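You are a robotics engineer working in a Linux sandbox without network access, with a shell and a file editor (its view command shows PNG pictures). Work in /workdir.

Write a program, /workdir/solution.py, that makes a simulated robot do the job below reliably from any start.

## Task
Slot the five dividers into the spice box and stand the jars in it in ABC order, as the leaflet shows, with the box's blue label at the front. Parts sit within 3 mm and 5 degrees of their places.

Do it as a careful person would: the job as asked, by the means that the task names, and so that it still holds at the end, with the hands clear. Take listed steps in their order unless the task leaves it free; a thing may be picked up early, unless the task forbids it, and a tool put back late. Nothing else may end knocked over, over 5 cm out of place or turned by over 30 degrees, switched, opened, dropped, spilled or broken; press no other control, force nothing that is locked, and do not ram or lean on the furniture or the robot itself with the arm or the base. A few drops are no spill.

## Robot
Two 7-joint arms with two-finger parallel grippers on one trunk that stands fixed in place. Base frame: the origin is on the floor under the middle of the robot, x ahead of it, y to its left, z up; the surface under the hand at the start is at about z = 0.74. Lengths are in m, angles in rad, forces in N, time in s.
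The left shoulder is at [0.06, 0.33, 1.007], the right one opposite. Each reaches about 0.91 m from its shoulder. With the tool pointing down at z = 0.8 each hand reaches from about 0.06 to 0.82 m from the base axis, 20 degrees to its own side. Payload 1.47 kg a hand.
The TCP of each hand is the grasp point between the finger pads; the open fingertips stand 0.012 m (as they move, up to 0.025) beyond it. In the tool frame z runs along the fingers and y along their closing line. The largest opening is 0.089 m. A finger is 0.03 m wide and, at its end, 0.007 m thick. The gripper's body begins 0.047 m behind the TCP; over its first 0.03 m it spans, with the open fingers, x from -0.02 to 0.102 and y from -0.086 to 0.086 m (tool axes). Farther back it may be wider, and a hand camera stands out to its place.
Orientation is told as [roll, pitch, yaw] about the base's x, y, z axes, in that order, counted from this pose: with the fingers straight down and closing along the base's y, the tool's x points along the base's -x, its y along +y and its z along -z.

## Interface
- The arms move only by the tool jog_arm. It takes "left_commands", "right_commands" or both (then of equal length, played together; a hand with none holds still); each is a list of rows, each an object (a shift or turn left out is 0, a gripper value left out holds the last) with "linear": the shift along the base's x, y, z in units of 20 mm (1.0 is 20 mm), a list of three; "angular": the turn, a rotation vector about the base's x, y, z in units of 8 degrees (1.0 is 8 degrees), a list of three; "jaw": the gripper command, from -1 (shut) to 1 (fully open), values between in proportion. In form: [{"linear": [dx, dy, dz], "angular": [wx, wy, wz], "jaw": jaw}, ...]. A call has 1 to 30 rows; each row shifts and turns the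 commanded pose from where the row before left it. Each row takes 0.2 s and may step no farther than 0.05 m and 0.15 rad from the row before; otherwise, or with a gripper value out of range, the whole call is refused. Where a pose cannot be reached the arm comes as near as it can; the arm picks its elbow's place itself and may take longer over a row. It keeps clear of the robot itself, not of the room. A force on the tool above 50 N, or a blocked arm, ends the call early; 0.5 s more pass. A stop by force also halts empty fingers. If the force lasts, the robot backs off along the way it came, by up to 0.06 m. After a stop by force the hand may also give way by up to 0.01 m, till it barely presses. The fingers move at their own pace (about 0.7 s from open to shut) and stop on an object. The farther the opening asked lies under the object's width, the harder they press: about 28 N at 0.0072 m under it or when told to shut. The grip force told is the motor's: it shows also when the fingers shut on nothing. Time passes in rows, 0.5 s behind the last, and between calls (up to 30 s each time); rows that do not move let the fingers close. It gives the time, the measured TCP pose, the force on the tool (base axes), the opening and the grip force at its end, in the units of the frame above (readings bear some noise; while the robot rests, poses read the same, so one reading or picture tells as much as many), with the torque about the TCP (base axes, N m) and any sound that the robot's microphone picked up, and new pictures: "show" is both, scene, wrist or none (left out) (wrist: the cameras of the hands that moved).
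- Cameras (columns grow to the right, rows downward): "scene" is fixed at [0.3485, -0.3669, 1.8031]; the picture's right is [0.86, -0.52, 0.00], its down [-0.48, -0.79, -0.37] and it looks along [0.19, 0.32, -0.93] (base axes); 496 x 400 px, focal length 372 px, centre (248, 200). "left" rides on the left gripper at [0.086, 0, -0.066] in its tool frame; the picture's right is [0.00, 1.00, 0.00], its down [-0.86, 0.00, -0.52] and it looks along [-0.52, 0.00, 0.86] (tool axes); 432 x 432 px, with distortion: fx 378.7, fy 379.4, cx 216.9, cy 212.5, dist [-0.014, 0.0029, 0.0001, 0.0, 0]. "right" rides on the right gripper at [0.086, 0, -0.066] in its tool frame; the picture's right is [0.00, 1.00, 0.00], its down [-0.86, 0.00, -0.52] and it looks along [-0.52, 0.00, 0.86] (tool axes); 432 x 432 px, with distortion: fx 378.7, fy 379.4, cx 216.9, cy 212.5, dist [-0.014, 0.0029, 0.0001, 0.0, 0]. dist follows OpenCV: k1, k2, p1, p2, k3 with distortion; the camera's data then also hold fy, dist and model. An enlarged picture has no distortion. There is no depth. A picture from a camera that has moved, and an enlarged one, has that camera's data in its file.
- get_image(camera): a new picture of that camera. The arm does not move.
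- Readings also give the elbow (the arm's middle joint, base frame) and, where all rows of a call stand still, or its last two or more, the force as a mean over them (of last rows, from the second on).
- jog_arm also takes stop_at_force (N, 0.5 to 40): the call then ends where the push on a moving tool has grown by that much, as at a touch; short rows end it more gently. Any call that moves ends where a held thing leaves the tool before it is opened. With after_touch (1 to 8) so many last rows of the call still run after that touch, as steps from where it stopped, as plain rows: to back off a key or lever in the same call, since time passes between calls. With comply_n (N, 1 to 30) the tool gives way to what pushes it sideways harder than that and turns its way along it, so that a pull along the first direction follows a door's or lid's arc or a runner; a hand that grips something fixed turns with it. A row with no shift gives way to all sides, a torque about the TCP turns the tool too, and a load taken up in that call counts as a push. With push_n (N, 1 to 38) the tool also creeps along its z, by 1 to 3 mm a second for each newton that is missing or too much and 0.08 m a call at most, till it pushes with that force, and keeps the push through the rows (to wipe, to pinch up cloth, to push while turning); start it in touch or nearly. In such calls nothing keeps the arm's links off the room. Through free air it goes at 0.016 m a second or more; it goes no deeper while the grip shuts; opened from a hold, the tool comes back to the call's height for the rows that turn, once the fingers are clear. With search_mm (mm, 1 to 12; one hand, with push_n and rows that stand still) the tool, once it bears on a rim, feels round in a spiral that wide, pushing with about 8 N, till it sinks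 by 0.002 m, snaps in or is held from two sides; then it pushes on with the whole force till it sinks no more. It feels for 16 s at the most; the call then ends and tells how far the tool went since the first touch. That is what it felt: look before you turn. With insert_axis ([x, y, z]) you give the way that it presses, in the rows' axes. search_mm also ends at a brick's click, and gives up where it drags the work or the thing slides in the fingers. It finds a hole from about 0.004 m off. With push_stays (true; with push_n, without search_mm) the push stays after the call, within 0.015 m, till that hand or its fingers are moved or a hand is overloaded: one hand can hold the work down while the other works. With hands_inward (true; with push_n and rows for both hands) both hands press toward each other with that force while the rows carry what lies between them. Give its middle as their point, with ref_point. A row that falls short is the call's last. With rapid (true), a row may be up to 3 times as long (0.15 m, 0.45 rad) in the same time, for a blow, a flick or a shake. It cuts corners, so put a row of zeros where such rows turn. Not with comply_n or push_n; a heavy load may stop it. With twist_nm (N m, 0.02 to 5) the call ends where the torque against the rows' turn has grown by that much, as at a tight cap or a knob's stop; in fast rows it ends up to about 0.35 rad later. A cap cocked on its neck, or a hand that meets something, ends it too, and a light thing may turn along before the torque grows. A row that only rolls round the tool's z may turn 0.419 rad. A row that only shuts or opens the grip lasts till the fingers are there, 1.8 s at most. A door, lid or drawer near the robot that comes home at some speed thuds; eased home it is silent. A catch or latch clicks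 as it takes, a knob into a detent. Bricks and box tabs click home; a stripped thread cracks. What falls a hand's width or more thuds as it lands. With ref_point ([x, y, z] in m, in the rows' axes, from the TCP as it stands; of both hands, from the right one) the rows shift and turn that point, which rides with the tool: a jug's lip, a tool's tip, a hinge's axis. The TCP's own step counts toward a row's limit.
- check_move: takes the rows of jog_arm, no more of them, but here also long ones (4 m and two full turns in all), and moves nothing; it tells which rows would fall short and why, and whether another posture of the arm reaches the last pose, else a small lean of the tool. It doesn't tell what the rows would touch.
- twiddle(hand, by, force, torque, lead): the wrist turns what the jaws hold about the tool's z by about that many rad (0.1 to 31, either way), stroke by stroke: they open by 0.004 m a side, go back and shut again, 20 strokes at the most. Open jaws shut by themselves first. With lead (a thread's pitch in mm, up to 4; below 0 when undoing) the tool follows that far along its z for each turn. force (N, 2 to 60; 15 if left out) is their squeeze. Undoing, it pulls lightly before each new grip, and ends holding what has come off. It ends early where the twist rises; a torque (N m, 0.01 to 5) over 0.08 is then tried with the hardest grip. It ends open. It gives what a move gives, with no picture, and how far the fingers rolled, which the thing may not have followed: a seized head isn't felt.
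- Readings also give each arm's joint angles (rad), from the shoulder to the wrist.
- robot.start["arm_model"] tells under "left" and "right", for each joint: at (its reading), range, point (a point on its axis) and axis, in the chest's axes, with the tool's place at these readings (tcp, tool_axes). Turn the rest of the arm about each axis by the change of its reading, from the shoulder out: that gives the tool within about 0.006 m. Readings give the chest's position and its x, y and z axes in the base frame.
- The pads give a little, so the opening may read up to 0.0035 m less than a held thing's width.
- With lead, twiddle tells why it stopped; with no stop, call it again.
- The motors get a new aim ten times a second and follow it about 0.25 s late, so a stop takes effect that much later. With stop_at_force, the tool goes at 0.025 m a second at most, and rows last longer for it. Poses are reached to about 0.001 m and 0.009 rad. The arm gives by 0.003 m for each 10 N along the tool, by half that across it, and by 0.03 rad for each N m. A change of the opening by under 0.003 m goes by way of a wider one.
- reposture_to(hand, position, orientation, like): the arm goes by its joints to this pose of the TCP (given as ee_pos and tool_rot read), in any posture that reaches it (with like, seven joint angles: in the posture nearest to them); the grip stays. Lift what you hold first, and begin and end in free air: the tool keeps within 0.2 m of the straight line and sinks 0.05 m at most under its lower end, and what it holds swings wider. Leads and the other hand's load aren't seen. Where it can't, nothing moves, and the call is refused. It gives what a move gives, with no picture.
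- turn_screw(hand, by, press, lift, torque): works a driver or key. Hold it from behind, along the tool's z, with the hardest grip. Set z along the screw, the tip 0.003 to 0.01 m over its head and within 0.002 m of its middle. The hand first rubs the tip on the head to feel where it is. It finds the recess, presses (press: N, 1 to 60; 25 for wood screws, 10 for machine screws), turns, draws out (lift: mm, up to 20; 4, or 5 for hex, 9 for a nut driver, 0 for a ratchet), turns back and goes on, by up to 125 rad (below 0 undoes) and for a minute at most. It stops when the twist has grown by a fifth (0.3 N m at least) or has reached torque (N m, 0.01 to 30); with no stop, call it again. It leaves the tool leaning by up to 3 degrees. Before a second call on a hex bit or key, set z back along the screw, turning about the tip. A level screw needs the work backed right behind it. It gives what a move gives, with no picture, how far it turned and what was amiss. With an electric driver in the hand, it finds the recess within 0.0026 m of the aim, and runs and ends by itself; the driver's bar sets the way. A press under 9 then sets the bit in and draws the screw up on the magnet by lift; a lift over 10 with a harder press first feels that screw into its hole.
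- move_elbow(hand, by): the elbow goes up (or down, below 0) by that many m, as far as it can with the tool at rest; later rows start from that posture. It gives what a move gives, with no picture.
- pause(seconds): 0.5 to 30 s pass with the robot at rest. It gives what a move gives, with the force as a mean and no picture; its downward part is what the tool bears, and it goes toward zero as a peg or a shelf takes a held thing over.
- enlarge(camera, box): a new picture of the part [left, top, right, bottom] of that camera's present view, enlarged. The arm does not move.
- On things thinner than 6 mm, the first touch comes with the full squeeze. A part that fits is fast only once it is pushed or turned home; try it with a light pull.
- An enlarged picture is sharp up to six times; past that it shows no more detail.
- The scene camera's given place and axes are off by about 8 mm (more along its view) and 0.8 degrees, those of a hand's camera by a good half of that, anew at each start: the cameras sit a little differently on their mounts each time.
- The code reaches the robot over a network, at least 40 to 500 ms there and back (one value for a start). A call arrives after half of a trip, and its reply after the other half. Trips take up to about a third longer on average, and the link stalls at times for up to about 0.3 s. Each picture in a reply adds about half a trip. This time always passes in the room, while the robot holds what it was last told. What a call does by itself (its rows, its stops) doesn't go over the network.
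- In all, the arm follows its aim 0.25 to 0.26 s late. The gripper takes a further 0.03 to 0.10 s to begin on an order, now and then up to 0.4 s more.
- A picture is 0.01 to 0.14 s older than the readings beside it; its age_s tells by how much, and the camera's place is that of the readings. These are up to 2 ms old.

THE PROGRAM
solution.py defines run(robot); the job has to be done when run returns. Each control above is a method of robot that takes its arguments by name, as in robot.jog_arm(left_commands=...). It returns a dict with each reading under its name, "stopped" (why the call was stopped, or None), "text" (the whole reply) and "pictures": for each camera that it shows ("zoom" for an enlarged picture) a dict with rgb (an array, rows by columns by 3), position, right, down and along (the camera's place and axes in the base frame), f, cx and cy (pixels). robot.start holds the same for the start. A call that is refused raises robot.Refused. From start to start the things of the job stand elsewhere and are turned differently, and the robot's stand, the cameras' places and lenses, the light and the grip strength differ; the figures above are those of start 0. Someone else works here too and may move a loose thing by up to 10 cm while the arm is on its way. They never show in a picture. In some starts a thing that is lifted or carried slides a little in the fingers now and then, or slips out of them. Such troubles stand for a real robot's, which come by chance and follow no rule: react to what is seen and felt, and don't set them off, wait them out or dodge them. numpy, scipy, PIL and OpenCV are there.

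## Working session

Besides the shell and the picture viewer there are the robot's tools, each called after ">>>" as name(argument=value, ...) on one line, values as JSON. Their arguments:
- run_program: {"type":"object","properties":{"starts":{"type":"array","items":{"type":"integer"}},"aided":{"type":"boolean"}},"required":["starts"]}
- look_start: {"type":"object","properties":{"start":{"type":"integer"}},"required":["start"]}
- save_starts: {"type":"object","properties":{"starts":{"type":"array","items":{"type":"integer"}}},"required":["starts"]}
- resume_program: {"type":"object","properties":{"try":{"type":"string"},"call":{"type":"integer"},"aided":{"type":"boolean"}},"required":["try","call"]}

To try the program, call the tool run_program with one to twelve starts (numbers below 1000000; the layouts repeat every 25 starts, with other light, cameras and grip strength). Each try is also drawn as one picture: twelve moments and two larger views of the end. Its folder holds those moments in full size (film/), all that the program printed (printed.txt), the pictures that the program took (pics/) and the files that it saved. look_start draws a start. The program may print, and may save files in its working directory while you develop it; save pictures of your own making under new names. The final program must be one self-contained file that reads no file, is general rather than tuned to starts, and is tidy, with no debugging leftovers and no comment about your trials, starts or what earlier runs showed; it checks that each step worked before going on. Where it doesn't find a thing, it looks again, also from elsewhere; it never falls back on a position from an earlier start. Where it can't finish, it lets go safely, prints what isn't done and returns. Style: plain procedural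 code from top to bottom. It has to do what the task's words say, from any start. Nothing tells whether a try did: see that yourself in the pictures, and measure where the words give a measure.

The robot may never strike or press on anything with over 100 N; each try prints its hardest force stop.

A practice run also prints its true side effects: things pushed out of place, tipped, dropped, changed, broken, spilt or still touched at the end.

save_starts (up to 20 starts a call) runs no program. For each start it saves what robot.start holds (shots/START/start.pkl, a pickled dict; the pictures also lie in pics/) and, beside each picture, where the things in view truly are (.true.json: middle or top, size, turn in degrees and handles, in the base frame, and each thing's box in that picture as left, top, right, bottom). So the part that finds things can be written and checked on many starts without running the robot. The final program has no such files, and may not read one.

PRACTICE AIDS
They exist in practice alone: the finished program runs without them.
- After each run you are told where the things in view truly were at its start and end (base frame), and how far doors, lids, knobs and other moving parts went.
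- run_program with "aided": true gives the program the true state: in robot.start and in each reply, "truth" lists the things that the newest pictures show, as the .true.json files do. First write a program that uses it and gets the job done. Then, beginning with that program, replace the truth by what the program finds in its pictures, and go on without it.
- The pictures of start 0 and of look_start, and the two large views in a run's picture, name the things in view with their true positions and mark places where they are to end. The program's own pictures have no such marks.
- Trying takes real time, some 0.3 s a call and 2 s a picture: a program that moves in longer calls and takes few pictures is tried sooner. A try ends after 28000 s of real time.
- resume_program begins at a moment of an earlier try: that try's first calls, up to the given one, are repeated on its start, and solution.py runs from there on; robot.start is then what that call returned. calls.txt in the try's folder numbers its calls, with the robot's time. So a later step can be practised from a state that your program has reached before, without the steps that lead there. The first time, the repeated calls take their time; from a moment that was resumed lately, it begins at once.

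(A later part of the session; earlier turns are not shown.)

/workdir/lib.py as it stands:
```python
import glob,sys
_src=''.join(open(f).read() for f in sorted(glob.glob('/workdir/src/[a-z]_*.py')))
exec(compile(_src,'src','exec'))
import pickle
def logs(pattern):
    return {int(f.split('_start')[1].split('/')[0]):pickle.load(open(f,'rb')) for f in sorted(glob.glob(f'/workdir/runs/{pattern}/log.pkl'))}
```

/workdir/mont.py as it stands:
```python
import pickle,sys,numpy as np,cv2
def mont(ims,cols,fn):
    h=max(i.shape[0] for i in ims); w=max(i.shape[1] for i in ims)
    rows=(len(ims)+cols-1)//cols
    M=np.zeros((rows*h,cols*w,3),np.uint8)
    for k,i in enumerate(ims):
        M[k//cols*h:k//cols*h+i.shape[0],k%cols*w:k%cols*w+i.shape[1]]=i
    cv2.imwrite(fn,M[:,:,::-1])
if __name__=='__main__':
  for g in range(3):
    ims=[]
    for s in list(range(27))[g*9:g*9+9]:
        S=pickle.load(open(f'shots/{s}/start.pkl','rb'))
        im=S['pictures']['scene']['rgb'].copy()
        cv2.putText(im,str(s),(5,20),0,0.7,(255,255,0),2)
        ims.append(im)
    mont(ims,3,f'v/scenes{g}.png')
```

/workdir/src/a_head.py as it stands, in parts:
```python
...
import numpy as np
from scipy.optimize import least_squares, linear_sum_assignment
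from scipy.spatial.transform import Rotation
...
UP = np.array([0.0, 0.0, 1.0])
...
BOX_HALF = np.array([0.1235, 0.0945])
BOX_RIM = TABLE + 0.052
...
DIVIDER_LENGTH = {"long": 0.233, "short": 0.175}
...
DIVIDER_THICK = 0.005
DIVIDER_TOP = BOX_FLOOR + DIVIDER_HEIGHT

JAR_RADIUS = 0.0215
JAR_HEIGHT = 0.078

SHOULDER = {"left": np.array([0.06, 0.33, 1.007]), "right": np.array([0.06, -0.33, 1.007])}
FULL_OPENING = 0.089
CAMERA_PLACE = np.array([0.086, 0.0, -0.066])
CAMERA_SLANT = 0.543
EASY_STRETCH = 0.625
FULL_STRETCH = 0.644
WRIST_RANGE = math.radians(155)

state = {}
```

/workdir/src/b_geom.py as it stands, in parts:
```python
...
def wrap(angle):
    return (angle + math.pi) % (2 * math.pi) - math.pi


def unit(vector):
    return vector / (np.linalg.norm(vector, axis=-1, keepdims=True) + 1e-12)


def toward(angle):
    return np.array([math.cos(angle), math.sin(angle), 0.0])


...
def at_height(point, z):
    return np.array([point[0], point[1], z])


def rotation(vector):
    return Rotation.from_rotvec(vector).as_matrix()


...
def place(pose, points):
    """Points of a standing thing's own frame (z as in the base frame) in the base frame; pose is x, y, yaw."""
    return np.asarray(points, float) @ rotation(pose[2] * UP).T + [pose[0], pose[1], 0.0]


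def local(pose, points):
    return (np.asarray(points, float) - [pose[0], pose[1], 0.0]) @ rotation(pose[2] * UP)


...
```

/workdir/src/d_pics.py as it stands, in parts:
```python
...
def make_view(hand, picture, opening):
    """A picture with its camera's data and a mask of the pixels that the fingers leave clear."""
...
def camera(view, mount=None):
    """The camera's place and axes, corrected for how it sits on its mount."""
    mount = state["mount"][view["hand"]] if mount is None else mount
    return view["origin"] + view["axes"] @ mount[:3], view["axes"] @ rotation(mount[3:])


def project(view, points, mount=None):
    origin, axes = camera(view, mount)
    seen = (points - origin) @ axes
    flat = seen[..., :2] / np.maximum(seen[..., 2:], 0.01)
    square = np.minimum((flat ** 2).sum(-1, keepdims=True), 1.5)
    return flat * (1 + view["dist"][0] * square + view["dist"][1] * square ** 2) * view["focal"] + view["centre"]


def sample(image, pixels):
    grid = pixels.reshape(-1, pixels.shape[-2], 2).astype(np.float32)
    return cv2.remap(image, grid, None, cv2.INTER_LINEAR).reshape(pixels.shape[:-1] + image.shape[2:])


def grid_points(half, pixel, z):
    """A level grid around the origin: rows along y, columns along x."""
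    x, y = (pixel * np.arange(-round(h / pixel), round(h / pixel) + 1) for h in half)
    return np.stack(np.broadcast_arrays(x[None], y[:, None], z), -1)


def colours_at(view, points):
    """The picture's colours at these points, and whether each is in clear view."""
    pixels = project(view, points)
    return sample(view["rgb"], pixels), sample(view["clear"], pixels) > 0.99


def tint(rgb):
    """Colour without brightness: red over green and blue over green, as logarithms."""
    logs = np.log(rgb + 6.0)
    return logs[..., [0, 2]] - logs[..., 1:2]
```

View /workdir/v/a.png

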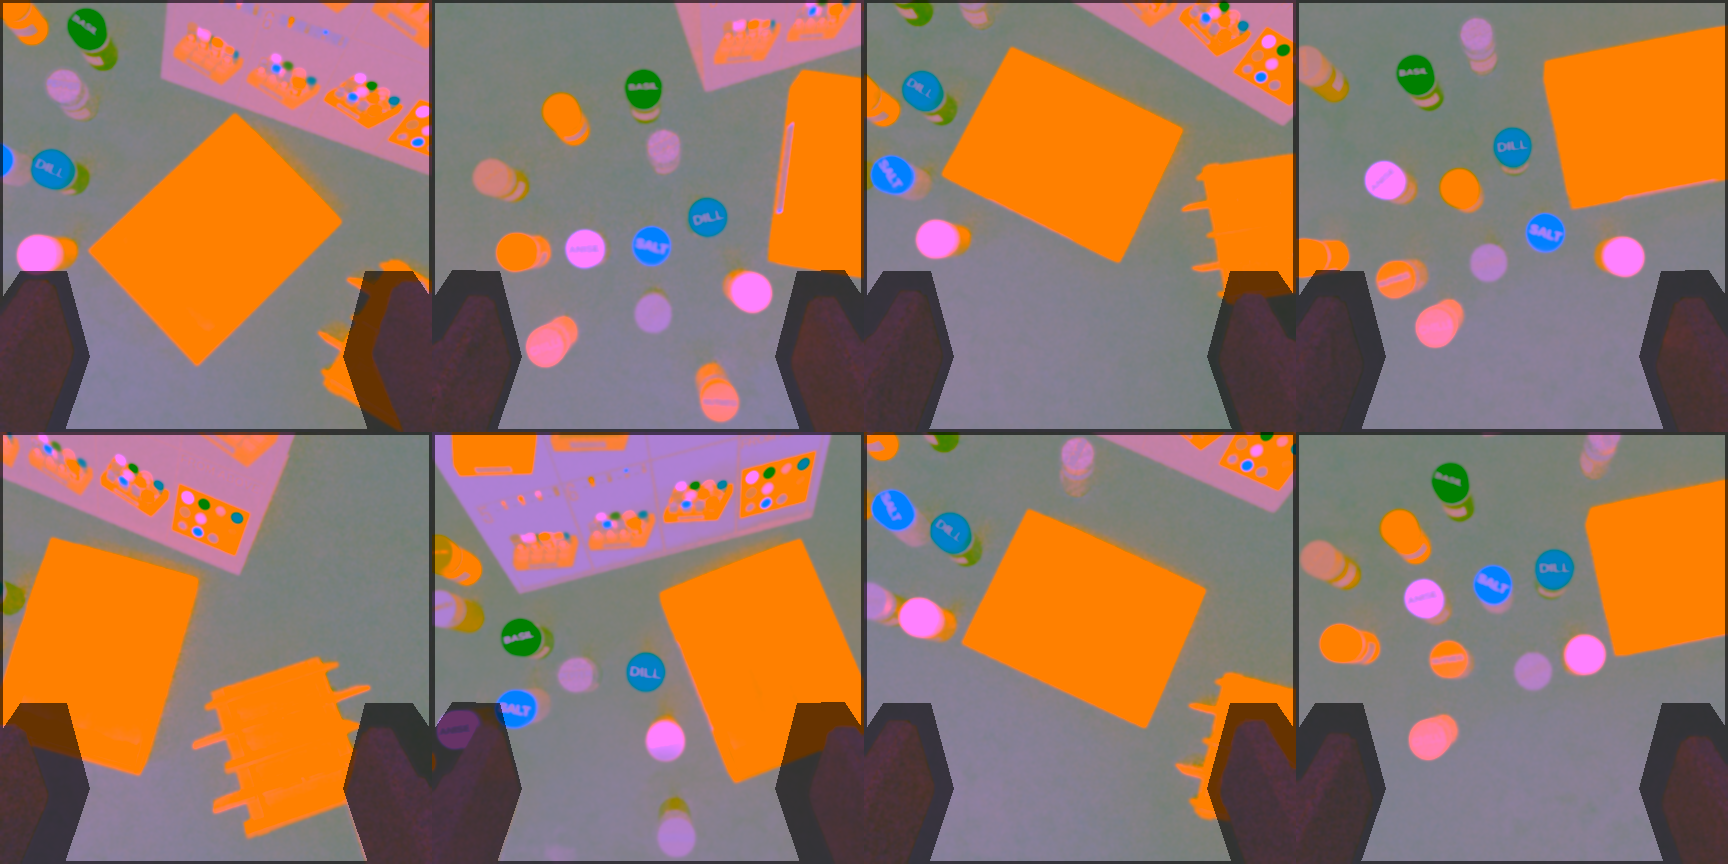

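```bash
cd /workdir && cat >> src/d_pics.py <<'E'
def table_tint(views):
    """The commonest tint in these pictures, which is the table's."""
    tints = np.concatenate([tint(cv2.blur(v["rgb"], (5, 5)))[v["clear"] > 0][::7] for v in views])
    counts, reds, blues = np.histogram2d(*tints.T, 60, [(-0.6, 0.6), (-0.6, 0.6)])
    peak = np.unravel_index(cv2.blur(counts, (3, 3)).argmax(), counts.shape)
    return np.median(tints[np.linalg.norm(tints - [reds[peak[0]], blues[peak[1]]], axis=1) < 0.1], 0)


def tint_at(view, points):
    """The tint against the table's at these points, and whether each is in clear view."""
    rgb, seen = colours_at(view, points)
    return tint(rgb) - state["table tint"][view["hand"]], seen


def is_wood(tints):
    return (tints[..., 0] > 0.13) & (tints[..., 1] < -0.1)


def is_bare(tints):
    return np.linalg.norm(tints, axis=-1) < 0.085


E
cat > src/e_find.py <<'E'
# ---------------------------------------------------------------- finding the box and the dividers

def table_grid(z):
    return grid_points(MAP_HALF, MAP_PIXEL, z) + MAP_MIDDLE


def wood_map(views, z):
    """1 where all views show wood at this height, -1 where one does not, 0 where none looks."""
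    seen_any, other = False, False
    for view in views:
        tints, seen = tint_at(view, table_grid(z))
        seen_any, other = seen_any | seen, other | (seen & ~is_wood(tints))
    return (seen_any - 2.0 * other).astype(np.float32)


def best_match(field, pattern):
    """The pose at which a pattern, a function of its own x and y, fits the map best, and how well (up to 1)."""
    best = (-2.0, None)
    for yaw in np.radians(np.arange(-180, 0, 3)):
        x, y, _ = np.abs(local((0, 0, yaw), grid_points((0.18, 0.18), MAP_PIXEL, 0))).transpose(2, 0, 1)
        kernel = pattern(x, y).astype(np.float32)
        scores = cv2.filter2D(field, -1, kernel / np.abs(kernel).sum(), borderType=cv2.BORDER_CONSTANT)
        if scores.max() > best[0]:
            best = (scores.max(), np.r_[table_grid(0).reshape(-1, 3)[scores.argmax(), :2], yaw])
    return best


def box_pattern(x, y):
    outside = np.maximum(x - BOX_HALF[0], y - BOX_HALF[1])
    return np.select([outside < -0.014, outside < 0, outside < 0.014], [0.1, 1, -1])


def rack_pattern(x, y):
    body = np.maximum(x - 0.072, y - 0.083)
    stubs = np.maximum(x - DIVIDER_LENGTH["long"] / 2, np.abs(y - RACK_PITCH) - 0.005)
    return np.select([body < 0, stubs < 0, (body < 0.05) & (x > 0.09) | (body < 0.015) & (y > 0.083)], [0.4, 4, -0.7])


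def outline(half, z, end_span, side_span, count):
    """Points and outward normals on the ends and sides of a level rectangle, within the spans from its middle."""
    points, normals = [], []
    for sign in (1, -1):
        for t in np.r_[np.linspace(*end_span, count), -np.linspace(*end_span, count)]:
            points.append((sign * half[0], t, z))
            normals.append((sign, 0, 0))
        for t in np.r_[np.linspace(*side_span, count), -np.linspace(*side_span, count)]:
            points.append((t, sign * half[1], z))
            normals.append((0, sign, 0))
    return np.array(points), np.array(normals, float)


def box_outline():
    return outline(BOX_HALF, BOX_RIM, (0.003, 0.088), (0.003, 0.117), 16)


def divider_outline(kind):
    half = DIVIDER_LENGTH[kind] / 2
    return outline((half, DIVIDER_THICK / 2), DIVIDER_TOP, (0.0002, 0.0008), (0.078, half - 0.004), 5)


def wood_edges(view, pose, shape, reach):
    """Where the wood ends near each point of an outline whose side face is turned away from the camera.

    Gives the points' indices, the edges' pixels and the outward directions in the picture.
    """
    points, normals = place(pose, shape[0]), place((0, 0, pose[2]), shape[1])
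    pixels = project(view, points)
    along = unit(project(view, points + 0.001 * np.cross(normals, UP)) - pixels)
    outward = np.c_[-along[:, 1], along[:, 0]]
    scale = ((project(view, points + 0.001 * normals) - pixels) * outward).sum(1) / 0.001
    outward *= np.sign(scale)[:, None]
    steps = np.arange(-1, 1.001, 1 / 48) * (reach * np.median(np.abs(scale)) + 2.5)
    lines = pixels[:, None] + steps[:, None] * outward[:, None]
    rgb = sum(sample(view["rgb"], lines + k * along[:, None]) for k in (-1, 0, 1)) / 3
    table = np.exp(state["table tint"][view["hand"]])
    warmth = rgb[..., 0] / table[0] - 0.5 * rgb[..., 1] - 0.5 * rgb[..., 2] / table[1]
    fall = -gaussian_filter1d(warmth, 0.7 / (steps[1] - steps[0]), order=1, mode="nearest")
    index, peak = np.arange(len(points)), fall.argmax(1)
    weight = np.maximum(fall - 0.5 * fall.max(1, keepdims=True), 0) * (np.abs(steps - steps[peak, None]) < 2)
    edge = (weight * steps).sum(1) / (weight.sum(1) + 1e-9)
    inner, outer = (np.abs(steps - edge[:, None] - side).argmin(1) for side in (-2.5, 2.5))
    good = (((camera(view)[0] - points) * normals).sum(1) < 0.004) & (sample(view["clear"], lines).min(1) > 0.99)
    good &= is_wood(tint(rgb[index, inner]) - np.log(table)) & (warmth[index, outer] < 0.55 * warmth[index, inner])
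    return index[good], (pixels + edge[:, None] * outward)[good], outward[good]


def edge_errors(views, edges, pose, shape, mount=None):
    return np.concatenate([((project(view, place(pose, shape[0][index]), mount) - pixels) * outward).sum(1)
                           for view, (index, pixels, outward) in zip(views, edges)])


def fit_outline(views, pose, shape, reaches_in_turn=(0.008, 0.003, 0.0015)):
    """Move a pose till its outline lies on the wood's edges; None unless both an end and a side bear it out."""
    start = np.array(pose, float)
    for reach in reaches_in_turn:
        edges = [wood_edges(view, pose, shape, reach) for view in views]
        pose = least_squares(lambda p: np.r_[edge_errors(views, edges, p, shape), (p - start) * (30, 30, 3)],
                             pose, loss="soft_l1", f_scale=0.4, x_scale=0.001).x
    close = np.abs(edge_errors(views, edges, pose, shape)) < 3.0
    normals = np.concatenate([shape[1][index] for index, _, _ in edges])[close]
    return pose if np.abs(normals).sum(0)[:2].min() >= 0.12 * len(shape[0]) and close.mean() > 0.6 else None


def calibrate(hand, views, pose, box_known):
    """Fit how the camera sits on its mount, and the box's pose, to the box's rim in several views.

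    Gives the pose and the share of the edges that agree with it.
    """
    shape, start = box_outline(), np.array(pose, float)
    weights = np.r_[np.full(3, 2e4 if box_known else 1.0), np.full(3, 60.0), np.full(3, 60.0)]
    for reach in (0.014, 0.006, 0.002, 0.0015):
        edges = [wood_edges(view, pose, shape, reach) for view in views]

        def errors(x):
            found = edge_errors(views, edges, x[:3], shape, x[3:9]) + x[9]
            return np.r_[found, (x[:9] - np.r_[start, np.zeros(6)]) * weights, x[9]]

        fit = least_squares(errors, np.r_[pose, state["mount"][hand], 0.0], loss="soft_l1", f_scale=0.3, x_scale=0.001)
        pose, state["mount"][hand] = fit.x[:3], fit.x[3:9]
    state['dbg']=fit
    return pose, (np.abs(fit.fun[:-10]) < 0.7).sum() / max(len(fit.fun) - 10, 50 * len(views))


E
python - <<'E'
s=open('/workdir/src/a_head.py').read()
s=s.replace("from scipy.optimize","from scipy.ndimage import gaussian_filter1d\nfrom scipy.optimize")
s=s.replace("JAR_RADIUS =","RACK_PITCH = 0.04\n\nJAR_RADIUS =")
s=s.replace("state = {}","MAP_MIDDLE = np.array([0.64, 0.0, 0.0])\nMAP_HALF = (0.44, 0.76)\nMAP_PIXEL = 0.004\n\nstate = {}")
open('/workdir/src/a_head.py','w').write(s)
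E
cat > t2.py <<'E'
from lib import *
import time
L=logs(sys.argv[1])
for s,d in L.items():
    state['mount']={h:np.zeros(6) for h in SHOULDER}
    V=[dict(make_view(v['hand'],v,v['opening']),tag=v['tag']) for v in d['views']]
    sel=lambda tag,h=None:[v for v in V if v['tag']==tag and h in(None,v['hand'])]
    state['table tint']={h:table_tint(sel('survey',h)) for h in SHOULDER}
    T=d['truth']; b=T[0]; t0=time.time()
    F=wood_map(sel('survey','right'),0.785)
    sc,box=best_match(F,box_pattern)
    def err(p,t): return np.r_[(p[:2]-t['centre'][:2])*1000,math.degrees(wrap(2*(p[2]-math.radians(t['yaw'])))/2)].round(2)
    print(s,'box',round(sc,2),err(box,b),round(time.time()-t0,2))
    for h in ('right','left'):
        p,q=calibrate(h,sel('cal',h),box,False)
        print('  ',h,err(p,b),round(q,2),(state['mount'][h][:3]*1000).round(2),np.degrees(state['mount'][h][3:]).round(2),state['dbg'].x[9].round(2),np.median(np.abs(state['dbg'].fun)).round(2),len(state['dbg'].fun))
        print('      ',[err(f,b).tolist() if (f:=fit_outline([v],p,box_outline())) is not None else None for v in sel('cal',h)+sel('label',h)])
    F=wood_map(sel('survey','right'),0.775)
    F[(np.abs(local(box,table_grid(0))[...,:2])<BOX_HALF+0.012).all(-1)]=-1
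    sc,rack=best_match(F,rack_pattern)
    D=[t for t in T if 'divider' in t['name']]; D.sort(key=lambda t:local(rack,t['centre'])[1])
    print('   rack',round(sc,2),err(rack,D[2]))
    for k,t in enumerate(D):
        g=np.r_[place(rack,[0,(k-2)*0.04,0])[:2],rack[2]]
        out=[]
        for v in sel('rack'):
            f=fit_outline([v],g,divider_outline(t['name'].split()[0]))
            out.append(None if f is None else np.r_[local(f,t['centre'])[:2]*1000,err(f,t)[2]].round(2).tolist())
        print('     ',t['name'],out)
E
python t2.py '014*'
```

```text
0 box 0.81 [ 5. -3.  0.] 0.28
   right [0.19 0.52 0.02] 1.0 [-0.97  2.93  3.57] [-0.38 -0.31  0.2 ] -0.03 0.08 519
       [[0.27, 0.55, 0.05], [0.14, 0.51, 0.02], [0.31, 0.52, -0.01], [0.12, 0.51, 0.03], [-0.25, 0.28, 0.15]]
   left [0.03 0.05 0.19] 1.0 [ 1.07 -1.19 -4.51] [ 0.32 -0.44  0.07] -0.08 0.12 448
       [[-0.03, 0.02, 0.17], [0.08, 0.12, 0.2], [-0.09, -0.29, 0.2], [-0.48, 0.42, 0.21], [0.36, 0.58, 0.18]]
   rack 0.74 [ 2. -1.  0.]
      short divider [[1.54, 0.44, 0.06], [1.19, 0.49, 0.07]]
      long divider [[1.15, -0.04, -0.05], [1.16, 0.11, 0.02]]
      short divider [[0.93, -0.12, 0.02], [0.56, 0.04, -0.02]]
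      long divider [[0.62, -0.43, 0.01], [0.35, -0.21, -0.04]]
      short divider [[0.37, -0.69, 0.06], [0.06, -0.52, -0.04]]
12 box 0.92 [-2. -3.  0.] 0.26
   right [-1.6   0.58 -0.62] 1.0 [ 1.68 -0.4  -6.34] [ 0.25 -0.5  -0.03] 0.03 0.08 438
       [[-1.79, 0.68, -0.65], [-1.56, 0.54, -0.6], [-1.57, 0.63, -0.62], [-1.56, 0.47, -0.65], [-2.91, 1.16, -0.54]]
   left [-1.4   0.37 -0.13] 1.0 [ 1.65  0.42 -0.02] [ 0.38 -0.23 -0.31] 0.06 0.08 444
       [[-1.28, 0.54, -0.18], [-1.36, 0.3, -0.12], [-1.45, 0.34, -0.13], [-1.49, 0.37, -0.15], [-2.29, 0.29, -0.12]]
   rack 0.77 [-4.  2. -2.]
      short divider [[1.59, 1.38, -0.75], [1.11, 1.36, -0.76]]
      long divider [[1.9, 1.29, -0.61], None]
      short divider [[1.23, 0.93, -0.75], [0.6, 0.79, -0.79]]
      long divider [[1.1, 0.74, -0.8], [0.59, 0.49, -0.85]]
      short divider [[0.91, 0.4, -0.81], [0.24, 0.28, -0.82]]
17 box 0.82 [-2.  6. -1.] 0.25
   right [ 0.26  0.76 -0.96] 1.0 [ 6.64 -1.36  2.49] [-0.45 -0.1   0.47] 0.1 0.1 508
       [[0.13, 0.62, -0.92], [0.25, 0.81, -0.98], [0.22, 0.87, -0.96], [0.35, 0.73, -0.98], [0.16, 0.49, -0.71]]
   left [-0.6   0.78 -0.11] 1.0 [-3.72 -1.47 -0.85] [-0.3  -0.32 -0.16] 0.04 0.08 492
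       [[-0.71, 0.81, -0.11], [-0.52, 0.8, -0.1], [-0.61, 0.79, -0.09], [-0.57, 0.73, -0.16], [-0.76, 2.28, -0.14]]
   rack 0.63 [ 1.  2. -2.]
      short divider [[1.56, -0.19, -0.96], [1.5, -0.47, -1.03]]
      long divider [[1.13, 0.77, -0.71], [0.73, 0.19, -0.84]]
      short divider [[0.21, -0.41, -1.06], [0.16, -1.0, -1.09]]
      long divider [[-0.39, 0.06, -1.11], [-0.43, -0.49, -1.14]]
      short divider [[-0.39, -0.1, -1.1], [-0.67, -0.57, -1.13]]
4 box 0.84 [ 4. -1.  0.] 0.26
   right [ 0.44 -0.44  0.19] 1.0 [ 2.1  -0.21 -1.71] [-0.36 -0.16  0.01] -0.07 0.1 476
       [[0.18, -0.32, 0.19], [0.45, -0.48, 0.17], [0.47, -0.31, 0.22], [0.46, -0.56, 0.19], [-0.03, -0.71, 0.21]]
   left [0.23 0.32 0.11] 1.0 [-0.48 -2.51 -1.08] [ 0.18 -0.27 -0.32] -0.03 0.11 448
       [[0.13, 0.53, 0.07], [0.29, 0.24, 0.13], [0.21, 0.36, 0.13], [-0.05, 0.26, 0.06], [-0.14, 0.25, 0.16]]
   rack 0.7 [ 3.  0. -2.]
      short divider [[-0.21, -5.87, -4.29], [-0.73, -3.22, -2.31]]
      long divider [[0.15, 0.25, -0.07], None]
      short divider [[-0.11, 0.03, -0.36], [-0.3, -0.17, -0.34]]
      long divider [[-0.89, 0.16, -0.36], [-1.03, -0.04, -0.37]]
      short divider [[-0.66, 0.23, -0.34], [-0.83, -0.05, -0.36]]
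```

```bash
cd /workdir && cat > t3.py <<'E'
from lib import *
L=logs(sys.argv[1])
for s,d in L.items():
    state['mount']={h:np.zeros(6) for h in SHOULDER}
    V=[dict(make_view(v['hand'],v,v['opening']),tag=v['tag']) for v in d['views']]
    sel=lambda tag,h=None:[v for v in V if v['tag']==tag and h in(None,v['hand'])]
    state['table tint']={h:table_tint(sel('survey',h)) for h in SHOULDER}
    T=d['truth']; b=T[0]
    sc,box=best_match(wood_map(sel('survey','right'),0.785),box_pattern)
    def err(p,t): return np.r_[(p[:2]-t['centre'][:2])*1000,math.degrees(wrap(2*(p[2]-math.radians(t['yaw'])))/2)].round(2)
    for h in ('right','left'):
        W=[v for v in V if v['hand']==h]
        p,q=calibrate(h,sel('cal',h),box,False)
        p,q=calibrate(h,W,p,False)
        shape=box_outline(); edges=[wood_edges(v,p,shape,0.002) for v in W]
        for name,w in (('none',[1e7,1e7,1e7,1e7]),('z',[1,1e7,1e7,1e7]),('z,f',[1,1,1e7,1e7]),('all',[1,1,1,1])):
            def E(x):
                sh=(shape[0]+[0,0,x[10]]+shape[1]*[x[12],x[13],0],shape[1])
                return np.r_[edge_errors([dict(v,focal=v['focal']*(1+x[11])) for v in W],edges,x[:3],sh,x[3:9])+x[9],x[10:]*w]
            f=least_squares(E,np.r_[p,state['mount'][h],0,0,0,0,0],loss='soft_l1',f_scale=0.3,x_scale=1e-3); x=f.x
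            print(s,h,name,err(x[:3],b),(x[3:6]*1000).round(1),np.degrees(x[6:9]).round(2),x[9].round(2),(x[10:]*1000).round(2),round(f.cost,1),len(f.fun))
E
python t3.py '014*'
```

```text
0 right none [0.19 0.51 0.43] [-1.1  3.2  3.6] [-0.34 -0.28 -0.19] -0.03 [-0.  0.  0. -0.] 5.3 812
0 right z [0.22 0.53 0.41] [-1.2  3.1  3.9] [-0.35 -0.27 -0.18] 0.01 [-0.41  0.    0.   -0.  ] 4.6 812
0 right z,f [0.22 0.52 0.44] [-1.2  3.   3.4] [-0.37 -0.27 -0.2 ] -0.09 [-0.39  2.22  0.   -0.  ] 4.5 812
0 right all [0.23 0.52 0.43] [-1.2  3.   4.8] [-0.37 -0.27 -0.2 ] 0.29 [-0.63 -0.58 -0.43 -0.42] 4.4 812
0 left none [0.03 0.05 0.35] [ 0.7 -1.4 -4.2] [ 0.29 -0.38 -0.09] -0.2 [-0.  0. -0.  0.] 8.9 557
0 left z [ 0.06 -0.03  0.36] [ 0.8 -1.4 -4. ] [ 0.3 -0.4 -0.1] 0.03 [-0.7  0.   0.  -0. ] 7.2 557
0 left z,f [ 0.06 -0.03  0.36] [ 0.8 -1.4 -4.1] [ 0.3 -0.4 -0.1] 0.01 [-0.7   0.35  0.   -0.  ] 7.2 557
0 left all [ 0.06 -0.04  0.35] [ 0.7 -1.5 -1.4] [ 0.29 -0.39 -0.09] 0.86 [-1.21 -6.09 -0.74 -0.76] 7.1 557
12 right none [-1.49  0.55 -0.29] [ 0.1 -0.4 -6. ] [ 0.27 -0.25 -0.36] -0.17 [-0.  0.  0. -0.] 12.1 671
12 right z [-1.33  0.67 -0.29] [-0.3 -0.4 -5. ] [ 0.27 -0.2  -0.36] 0.05 [-1.35 -0.   -0.    0.  ] 4.4 671
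12 right z,f [-1.31  0.68 -0.3 ] [-0.3 -0.6 -4.4] [ 0.25 -0.2  -0.36] 0.18 [-1.42 -2.54  0.   -0.  ] 4.2 671
12 right all [-1.3   0.69 -0.3 ] [-0.4 -0.6 -3.6] [ 0.25 -0.19 -0.35] 0.42 [-1.56 -4.36 -0.24 -0.26] 4.2 671
12 left none [-1.34  0.38 -0.34] [1.6 0.2 0.3] [ 0.36 -0.22 -0.09] -0.12 [-0.  0. -0.  0.] 9.9 585
12 left z [-1.12  0.2  -0.3 ] [ 0.6 -0.2  0.8] [ 0.32 -0.07 -0.14] 0.21 [-1.21 -0.   -0.    0.  ] 4.3 585
12 left z,f [-1.12  0.19 -0.3 ] [ 0.6 -0.2  1.2] [ 0.31 -0.07 -0.13] 0.3 [-1.25 -1.61 -0.    0.  ] 4.3 585
12 left all [-1.13  0.19 -0.3 ] [ 0.6 -0.1  3.3] [ 0.34 -0.07 -0.14] 0.83 [-1.62 -3.54 -0.91 -0.78] 3.9 585
17 right none [ 0.33  0.75 -0.15] [ 6.  -0.5  2.9] [-0.3  -0.   -0.33] -0.08 [-0.  0. -0.  0.] 15.7 791
17 right z [ 0.39  0.79 -0.19] [ 5.8 -0.6  3.4] [-0.31  0.03 -0.29] 0.02 [-0.72  0.   -0.    0.  ] 13.6 791
17 right z,f [ 0.39  0.79 -0.19] [ 5.9 -0.6  3. ] [-0.32  0.02 -0.3 ] -0.03 [-0.7   1.35 -0.    0.  ] 13.5 791
17 right all [ 0.39  0.8  -0.18] [ 5.9 -0.7  3.6] [-0.32  0.02 -0.3 ] 0.11 [-0.79  0.42 -0.21 -0.18] 13.5 791
17 left none [-0.57  0.8  -0.27] [-3.8 -1.2 -0.4] [-0.25 -0.31 -0.  ] -0.15 [-0.  0.  0. -0.] 10.3 652
17 left z [-0.45  0.7  -0.26] [-4.1 -1.3  0.5] [-0.25 -0.27 -0.01] 0.0 [-1.21  0.    0.   -0.  ] 5.5 652
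17 left z,f [-0.47  0.7  -0.25] [-4.5 -1.4 -1. ] [-0.27 -0.2  -0.02] -0.25 [-1.15  6.21  0.   -0.  ] 4.3 652
17 left all [-0.46  0.7  -0.24] [-4.4 -1.3 -0.2] [-0.26 -0.2  -0.02] 0.02 [-1.32  4.11 -0.21 -0.25] 4.0 652
4 right none [ 0.43 -0.49  0.29] [ 1.7 -0.2 -2. ] [-0.35 -0.09 -0.08] 0.04 [-0.  0.  0.  0.] 10.3 738
4 right z [ 0.51 -0.47  0.29] [ 1.5 -0.3 -1.5] [-0.37 -0.08 -0.08] 0.11 [-0.56 -0.    0.   -0.  ] 8.9 738
4 right z,f [ 0.51 -0.47  0.29] [ 1.5 -0.4 -1.2] [-0.38 -0.08 -0.08] 0.17 [-0.59 -1.4   0.   -0.  ] 8.8 738
4 right all [ 0.54 -0.46  0.29] [ 1.4 -0.3  1.4] [-0.37 -0.07 -0.08] 0.88 [-1.02 -5.8  -0.89 -0.87] 8.6 738
4 left none [0.25 0.28 0.23] [-0.7 -2.3 -0.9] [ 0.21 -0.24 -0.43] -0.12 [-0.  0.  0. -0.] 6.8 583
4 left z [0.39 0.15 0.25] [-1.4 -2.7 -0.5] [ 0.17 -0.14 -0.46] 0.1 [-0.83 -0.    0.   -0.  ] 4.2 583
4 left z,f [0.39 0.14 0.25] [-1.4 -2.7  0.1] [ 0.16 -0.14 -0.45] 0.24 [-0.88 -2.71  0.   -0.  ] 4.0 583
4 left all [0.39 0.12 0.24] [-1.3 -2.9  0.8] [ 0.14 -0.14 -0.44] 0.61 [-0.96 -7.94  0.09 -0.05] 3.7 583
```

```bash
cd /workdir && python - <<'E'
s=open('src/d_pics.py').read()
s=s.replace('''    return view["origin"] + view["axes"] @ mount[:3], view["axes"] @ rotation(mount[3:])''','''    return view["origin"] + view["axes"] @ mount[:3] + mount[6] * UP, view["axes"] @ rotation(mount[3:6])''')
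s=s.replace('''"""The camera's place and axes, corrected for how it sits on its mount."""''','''"""The camera's place and axes, corrected by its mount's shift and turn and by the table's true height."""''')
open('src/d_pics.py','w').write(s)
s=open('src/e_find.py').read()
s=s.replace("np.full(3, 60.0), np.full(3, 60.0)]","np.full(7, 60.0)]").replace("x[3:9]) + x[9]","x[3:10]) + x[10]").replace("(x[:9] - np.r_[start, np.zeros(6)]) * weights, x[9]]","(x[:10] - np.r_[start, np.zeros(7)]) * weights, 3 * x[10]]").replace("fit.x[3:9]","fit.x[3:10]").replace("fit.fun[:-10]","fit.fun[:-11]").replace("len(fit.fun) - 10","len(fit.fun) - 11")
open('src/e_find.py','w').write(s)
E
cat > prep.py <<'E'
from lib import *
from mont import mont
def prep(d):
    state['mount']={h:np.zeros(7) for h in SHOULDER}
    V=[dict(make_view(v['hand'],v,v['opening']),tag=v['tag']) for v in d['views']]
    sel=lambda tag,h=None:[v for v in V if v['tag']==tag and h in(None,v['hand'])]
    state['table tint']={h:table_tint(sel('survey',h)) for h in SHOULDER}
    sc,box=best_match(wood_map(sel('survey','right'),0.785),box_pattern)
    for h in ('right','left'):
        box,q=calibrate(h,[v for v in V if v['hand']==h and v['tag'] in('survey','cal','label')],box,h=='left')
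    return V,sel,box
E
cat > t4.py <<'E'
from prep import *
L=logs('014*'); ims=[]; W=[]
for s,d in L.items():
    V,sel,box=prep(d)
    if s in (0,17):
      for t in d['truth'][6:]:
        vs=sel('jars'); vs.sort(key=lambda v:np.linalg.norm(project(v,at_height(t['centre'],0.818)[None])[0]-[216,170]))
        P=place((t['centre'][0],t['centre'][1],math.radians(t['yaw'])),grid_points((0.028,0.028),0.00035,0.818))
        ims.append(colours_at(vs[0],P)[0][::-1].astype(np.uint8))
    for sign in (1,-1):
        g=grid_points((0.1235,0.03),0.0007,0); P=place(box,np.stack([g[...,0],0*g[...,0]+sign*BOX_HALF[1],0.766-g[...,1]],-1))
        n=place((0,0,box[2]),[0,sign,0]); c=P.mean((0,1))
        v=max(V,key=lambda v:unit(v['origin']-c)@n*colours_at(v,P)[1].mean())
        W.append(colours_at(v,P)[0].astype(np.uint8))
mont(ims,10,'v/a.png'); mont(W,4,'v/b.png')
a=cv2.imread('v/a.png'); b=cv2.imread('v/b.png'); b=np.pad(b,((0,0),(0,a.shape[1]-b.shape[1]),(0,0))); cv2.imwrite('v/a.png',np.vstack([a,b]))
E
python t4.py
```

```text
(no output)
```

View /workdir/v/a.png

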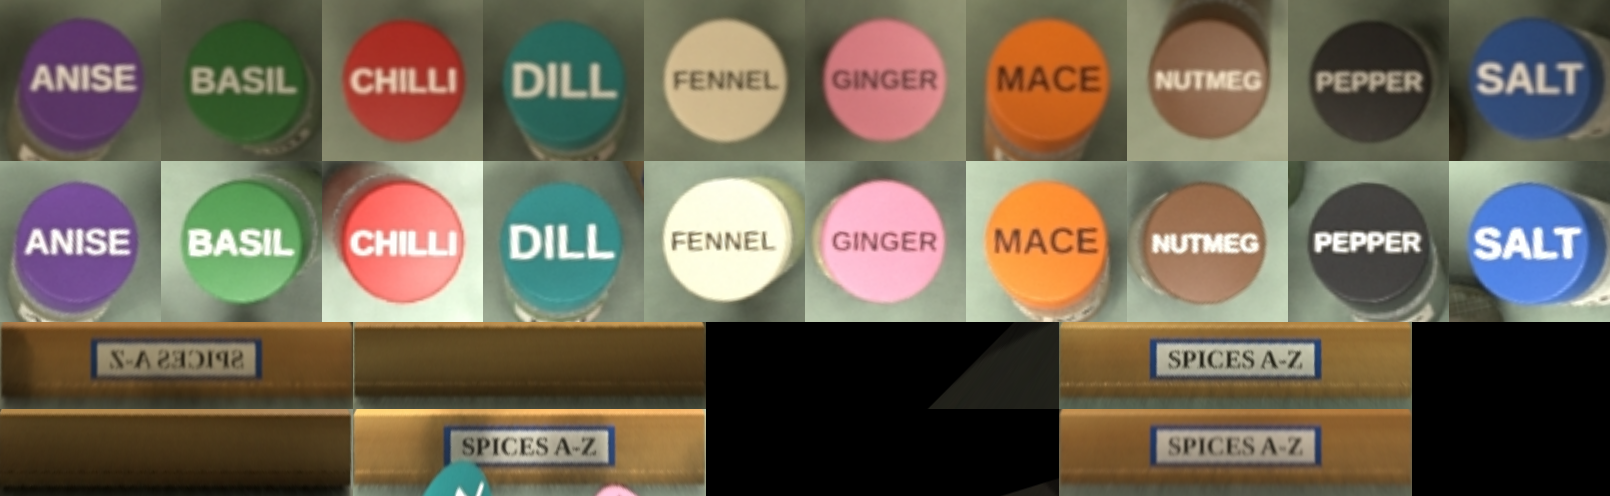

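```bash
cd /workdir && cat > src/f_lids.py <<'E'
# ---------------------------------------------------------------- finding the jars

def lid_prints():
    """Each jar's name as printed on its lid, at every turn in steps of 6 degrees, for correlating."""
    prints = []
    for name, (_, ink) in JARS.items():
        word = cv2.putText(np.zeros((120, 560), np.uint8), name.upper(), (20, 90), cv2.FONT_HERSHEY_SIMPLEX, 3, 255, 13)
        left, top, width, height = cv2.boundingRect(word)
        word = cv2.GaussianBlur(word.astype(np.float32), (0, 0), width / 55)
        scale = np.array([width, -height * width / 63.0]) / 0.0366
        for yaw in np.radians(np.arange(0, 360, 6)):
            spots = local((0, 0, yaw), lid_spots(0))[:, :2] * scale + [left + width / 2, top + height / 2]
            marks = ink * sample(word, spots[None])[0]
            prints.append(unit(marks - marks.mean()))
    return np.array(prints).reshape(len(JARS), 60, -1)


def lid_spots(z):
    grid = grid_points((0.02, 0.02), 0.0008, z)
    return grid[np.hypot(grid[..., 0], grid[..., 1]) < 0.0195]


def round_places(view, z):
    """Where the picture shows a lid-sized circle at this height."""
    origin, axes = camera(view)
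    distance = (z - origin[2]) / min(axes[2, 2], -0.5)
    grid = grid_points((0.8 * distance,) * 2, 0.001, z) + at_height(origin + 1.25 * distance * axes[:, 2], 0)
    rgb, seen = colours_at(view, grid)
    logs = cv2.GaussianBlur(np.log(rgb + 12.0), (0, 0), 0.8)
    shades = np.dstack([logs[..., 1], 2 * (logs[..., 0] - logs[..., 1]), 2 * (logs[..., 2] - logs[..., 1])])
    slope = ((np.gradient(shades, axis=1) + 1j * np.gradient(shades, axis=0)) ** 2).sum(2)
    slope *= cv2.erode(seen.astype(np.uint8), np.ones((5, 5))) / (np.abs(slope) + 0.0006)
    x, y, _ = grid_points((0.025, 0.025), 0.001, 0).transpose(2, 0, 1)
    ring = np.exp(-((np.hypot(x, y) - JAR_RADIUS) / 0.001) ** 2 + 2j * np.arctan2(y, x))
    ring /= np.abs(ring).sum()
    score = cv2.filter2D(slope.real, -1, ring.real) + cv2.filter2D(slope.imag, -1, ring.imag)
    return grid[(score > 0.42) & (score == cv2.dilate(score, np.ones((13, 13))))]


def centre_lid(view, centre):
    """Move a lid's middle till its circle lies on the edge that stands against the background."""
    normals = np.array([toward(angle) for angle in np.radians(np.arange(0, 360, 6))])
    for reach in (0.003, 0.0015):
        steps = np.linspace(-reach, reach, 25)
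        rgb, seen = colours_at(view, centre + (JAR_RADIUS + steps)[:, None] * normals[:, None])
        change = np.linalg.norm(gaussian_filter1d(rgb, 0.0004 / (steps[1] - steps[0]), 1, 1, mode="nearest"), axis=2)
        weight = np.maximum(change - 0.7 * change.max(1, keepdims=True), 1e-9)
        edge = (weight * steps).sum(1) / weight.sum(1)
        good = seen.all(1) & (normals @ (camera(view)[0] - centre) < JAR_RADIUS)
        shift = least_squares(lambda s: np.r_[normals[good, :2] @ s - edge[good], 0.1 * s], [0.0, 0.0],
                              loss="cauchy", f_scale=0.0003, x_scale=0.001).x
        centre = centre + at_height(shift, 0)
    return centre


def read_lid(view, centre):
    """How well a lid fits each jar by its print and its colour, and the yaw that each reading gives."""
    rgb, seen = colours_at(view, lid_spots(0) + centre)
    if seen.mean() < 0.97:
        return np.full(len(JARS), -1.0), np.zeros(len(JARS))
    grey = rgb.mean(1)
    match = state["prints"] @ unit(grey - grey.mean())
    jars, turn = np.arange(len(JARS)), match.argmax(1)
    before, peak, after = (match[jars, (turn + k) % 60] for k in (-1, 0, 1))
    yaws = np.radians(6 * (turn + 0.5 * (after - before) / (2 * peak - before - after + 1e-9)))
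    colour = np.median(tint(rgb), 0) - state["table tint"][view["hand"]]
    wanted = np.array([lid_tint for lid_tint, _ in JARS.values()])
    washed = np.clip(wanted @ colour / (wanted ** 2).sum(1), 0.5, 1.25)[:, None] * wanted
    state['dbg']=(peak,colour)
    return peak - np.minimum(np.linalg.norm(colour - washed, axis=1), 0.4), yaws


def lids_in(view, z):
    """The lids that a picture shows at this height, as (name, pose, fit)."""
    found = {}
    for centre in round_places(view, z):
        centre = centre_lid(view, centre)
        fits, yaws = read_lid(view, centre)
        best = fits.argmax()
        name = list(JARS)[best]
        if fits[best] > max(LID_FIT, found.get(name, (0, 0))[1]):
            found[name] = (np.r_[centre[:2], wrap(yaws[best])], fits[best])
    return found


E
python - <<'E'
s=open('/workdir/src/a_head.py').read()
s=s.replace("JAR_HEIGHT = 0.078\n","""JAR_HEIGHT = 0.078
LID_FIT = 0.45

# In ABC order: the lid's tint against the table's, and whether its print is lighter (1) or darker (-1) than it.
JARS = {"anise": ((0.6, 0.9), 1), "basil": ((-0.6, -0.5), 1), "chilli": ((1.2, 0.1), 1), "dill": ((-0.9, 0.1), 1),
        "fennel": ((0.17, -0.05), -1), "ginger": ((0.6, 0.25), -1), "mace": ((0.8, -1.0), -1), "nutmeg": ((0.45, -0.1), 1),
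        "pepper": ((0.15, 0.15), 1), "salt": ((-0.5, 0.7), 1), "thyme": ((0.13, 0.1), 1), "turmeric": ((0.25, -1.4), -1)}
""")
open('/workdir/src/a_head.py','w').write(s)
E
cat > t5.py <<'E'
from prep import *
import time,collections
L=logs(sys.argv[1]); state['prints']=lid_prints(); names=list(JARS)
C=collections.defaultdict(list); E=[]; false=[]; miss=0
for s,d in L.items():
    V,sel,box=prep(d); T={t['name'].split()[0]:t for t in d['truth'][6:]}
    t0=time.time()
    for i,v in enumerate(V):
        if v['tag'] not in('survey','jars'): continue
        got=set()
        for c in round_places(v,0.818):
            c=centre_lid(v,c); fits,yaws=read_lid(v,c)
            if fits.max()==-1: continue
            peak,col=state['dbg']; k=fits.argmax(); n=names[k]
            near=[m for m,t in T.items() if np.linalg.norm(c[:2]-t['centre'][:2])<0.003]
            if near:
                m=near[0]; j=names.index(m); got.add(m); C[m].append(np.r_[col,peak[j],fits[j],np.delete(fits,j).max()])
                E.append(np.r_[(c[:2]-T[m]['centre'][:2])*1000,math.degrees(wrap(yaws[j]-math.radians(T[m]['yaw'])))])
                if n!=m or abs(E[-1][2])>4: print('WRONG',s,i,m,n,E[-1].round(1),fits[j].round(2),fits[k].round(2))
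            elif n not in T and fits[k]>0.3: C[n].append(np.r_[col,peak[k],fits[k],np.delete(fits,k).max()])
            else:
                false.append(fits[k])
                if fits[k]>0.35: print('false',s,i,n,fits[k].round(2),c.round(3),T[n]['centre'])
        for m,t in T.items():
            if m not in got and colours_at(v,lid_spots(0)*1.2+at_height(t['centre'],0.818))[1].all(): print('missed',s,i,m)
    print(s,'time',round(time.time()-t0,1))
for n in names:
    a=np.array(C[n]); print(n,len(a),np.median(a,0).round(2),a.min(0).round(2),a.max(0).round(2))
E=np.array(E); print(E.mean(0).round(2),E.std(0).round(2),len(false),np.max(false))
E
python t5.py '014*'
```

```text
false 0 2 pepper 0.57 [0.546 0.173 0.818] [0.73, 0.102, 0.779]
0 time 1.6
12 time 1.4
false 17 17 pepper 0.47 [0.44  0.18  0.818] [0.647, 0.238, 0.779]
17 time 1.1
false 4 10 chilli 0.35 [0.588 0.281 0.818] [0.582, 0.269, 0.779]
4 time 1.3
anise 16 [0.45 0.74 0.86 0.82 0.34] [0.3  0.51 0.66 0.63 0.23] [0.49 0.8  0.9  0.86 0.39]
basil 17 [-0.53 -0.48  0.87  0.85  0.35] [-0.57 -0.51  0.77  0.74  0.28] [-0.34 -0.3   0.92  0.9   0.38]
chilli 14 [0.89 0.08 0.84 0.81 0.3 ] [0.52 0.03 0.78 0.72 0.26] [1.22 0.09 0.92 0.9  0.44]
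dill 18 [-0.66  0.12  0.84  0.79  0.23] [-0.77  0.11  0.62  0.43  0.19] [-0.28  0.13  0.93  0.9   0.28]
fennel 9 [ 0.13 -0.01  0.83  0.81  0.51] [ 0.08 -0.03  0.78  0.77  0.42] [0.14 0.04 0.89 0.86 0.59]
ginger 16 [0.48 0.25 0.82 0.76 0.33] [0.22 0.22 0.7  0.68 0.28] [0.56 0.26 0.91 0.87 0.42]
mace 15 [ 0.68 -0.67  0.74  0.67  0.2 ] [ 0.27 -0.86  0.7   0.43  0.06] [ 0.72 -0.24  0.84  0.76  0.3 ]
nutmeg 13 [ 0.36 -0.12  0.89  0.82  0.46] [ 0.26 -0.21  0.8   0.75  0.37] [0.41 0.01 0.94 0.9  0.63]
pepper 15 [0.1  0.1  0.85 0.85 0.7 ] [0.09 0.09 0.81 0.81 0.65] [0.12 0.12 0.94 0.93 0.79]
salt 20 [-0.27  0.62  0.89  0.74  0.2 ] [-0.4   0.42  0.52  0.32  0.05] [-0.07  0.69  0.94  0.84  0.26]
thyme 11 [0.09 0.12 0.72 0.68 0.62] [0.08 0.11 0.61 0.57 0.57] [0.09 0.13 0.87 0.84 0.72]
turmeric 14 [ 0.26 -1.33  0.78  0.75  0.31] [ 0.14 -1.4   0.69  0.62  0.22] [ 0.26 -0.82  0.88  0.86  0.37]
[-0.23  0.04  0.09] [0.73 0.57 0.85] 119 0.5731179302543987
```

```bash
cd /workdir && python - <<'E'
s=open('src/f_lids.py').read()
old=s[s.index('def lid_prints'):s.index('def lid_spots')]
new='''def word_picture(word):
    """A word in bold capitals, 69 pixels high."""
    letters = []
    for letter in word.upper():
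        drawn = cv2.putText(np.zeros((120, 120), np.uint8), letter, (20, 90), cv2.FONT_HERSHEY_SIMPLEX, 2.6, 255, 14)
        left, top, width, height = cv2.boundingRect(drawn)
        before, ink, after = LETTERS[letter]
        glyph = cv2.resize(drawn[top:top + height, left:left + width], (ink, 69))
        letters.append(np.pad(glyph, ((20, 20), (before, after))))
    return np.hstack(letters).astype(np.float32)


def lid_prints():
    """Each jar's name as printed on its lid, at every turn in steps of 6 degrees, for correlating."""
    prints = []
    for name, (_, ink) in JARS.items():
        word = word_picture(name)
        size = np.array(word.shape[::-1])
        word = cv2.GaussianBlur(word, (0, 0), size[0] / 60)
        for yaw in np.radians(np.arange(0, 360, 6)):
            spots = local((0, 0, yaw), lid_spots(0))[:, :2] * [1, -1] * size[0] / PRINT_WIDTH + size / 2
            marks = ink * sample(word, spots[None])[0]
            prints.append(unit(marks - marks.mean()))
    return np.array(prints).reshape(len(JARS), 60, -1)


'''
s=s.replace(old,new)
open('src/f_lids.py','w').write(s)
s=open('src/a_head.py').read()
s=s.replace("LID_FIT = 0.45\n","""LID_FIT = 0.45
PRINT_WIDTH = 0.0386

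# The space before, the width of and the space after each letter of the lids' type, where a capital is 69 high.
LETTERS = {"A": (2, 68, 2), "B": (7, 61, 4), "C": (4, 65, 3), "D": (7, 61, 4), "E": (7, 56, 4), "F": (7, 50, 4),
           "G": (4, 67, 7), "H": (7, 58, 7), "I": (7, 14, 7), "L": (7, 51, 3), "M": (7, 69, 7), "N": (7, 58, 7),
           "P": (7, 56, 4), "R": (7, 63, 2), "S": (3, 60, 4), "T": (1, 59, 1), "U": (6, 60, 6), "Y": (2, 63, 2)}
""")
open('src/a_head.py','w').write(s)
E
cat > t6.py <<'E'
from prep import *
import lib
L=logs('014*'); names=list(JARS); S=[]
for s,d in L.items():
    V,sel,box=prep(d); state['prints']=lid_prints()
    for v in sel('jars'):
        for n,(p,f) in lids_in(v,0.818).items():
            g=colours_at(v,lid_spots(0)+at_height(p,0.818))[0].mean(1); S.append((n,unit(g-g.mean())))
for w in (0.037,0.0376,0.038,0.0386,0.039):
    lib.PRINT_WIDTH=w; P=lid_prints()
    print(w,[round(float(np.mean([(P[names.index(n)]@g).max() for m,g in S if m==n])),2) for n in names])
E
python t6.py
```

```text
0.037 [0.79, 0.84, 0.85, 0.86, 0.86, 0.82, 0.78, 0.84, 0.84, 0.84, 0.72, 0.77]
0.0376 [0.8, 0.84, 0.85, 0.86, 0.86, 0.82, 0.78, 0.84, 0.85, 0.84, 0.72, 0.77]
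0.038 [0.79, 0.85, 0.85, 0.86, 0.85, 0.81, 0.78, 0.84, 0.84, 0.84, 0.73, 0.76]
0.0386 [0.78, 0.85, 0.83, 0.85, 0.84, 0.8, 0.77, 0.83, 0.83, 0.84, 0.72, 0.75]
0.039 [0.78, 0.84, 0.82, 0.83, 0.83, 0.79, 0.76, 0.82, 0.82, 0.83, 0.72, 0.74]
```

```bash
cd /workdir && sed -i 's/PRINT_WIDTH = 0.0386/PRINT_WIDTH = 0.0376/' src/a_head.py && cat > t6.py <<'E'
from prep import *
import lib
L=logs('014*'); names=list(JARS); S={n:[] for n in names}
G=grid_points((0.024,0.024),0.0004,0.818)
for s,d in L.items():
    V,sel,box=prep(d); state['prints']=lid_prints()
    for v in sel('jars'):
        for n,(p,f) in lids_in(v,0.818).items(): S[n].append(colours_at(v,place(p,G))[0])
ims=[np.mean(S[n],0)[::-1].astype(np.uint8) for n in names]+[S[n][0][::-1].astype(np.uint8) for n in names]
for n in names:
    w=word_picture(n); size=np.array(w.shape[::-1]); ims.append(np.repeat(sample(w,G[...,:2]*[1,-1]*size[0]/PRINT_WIDTH+size/2)[::-1,:,None],3,2).astype(np.uint8))
mont(ims,12,'v/a.png')
E
python t6.py
```

```text
(no output)
```

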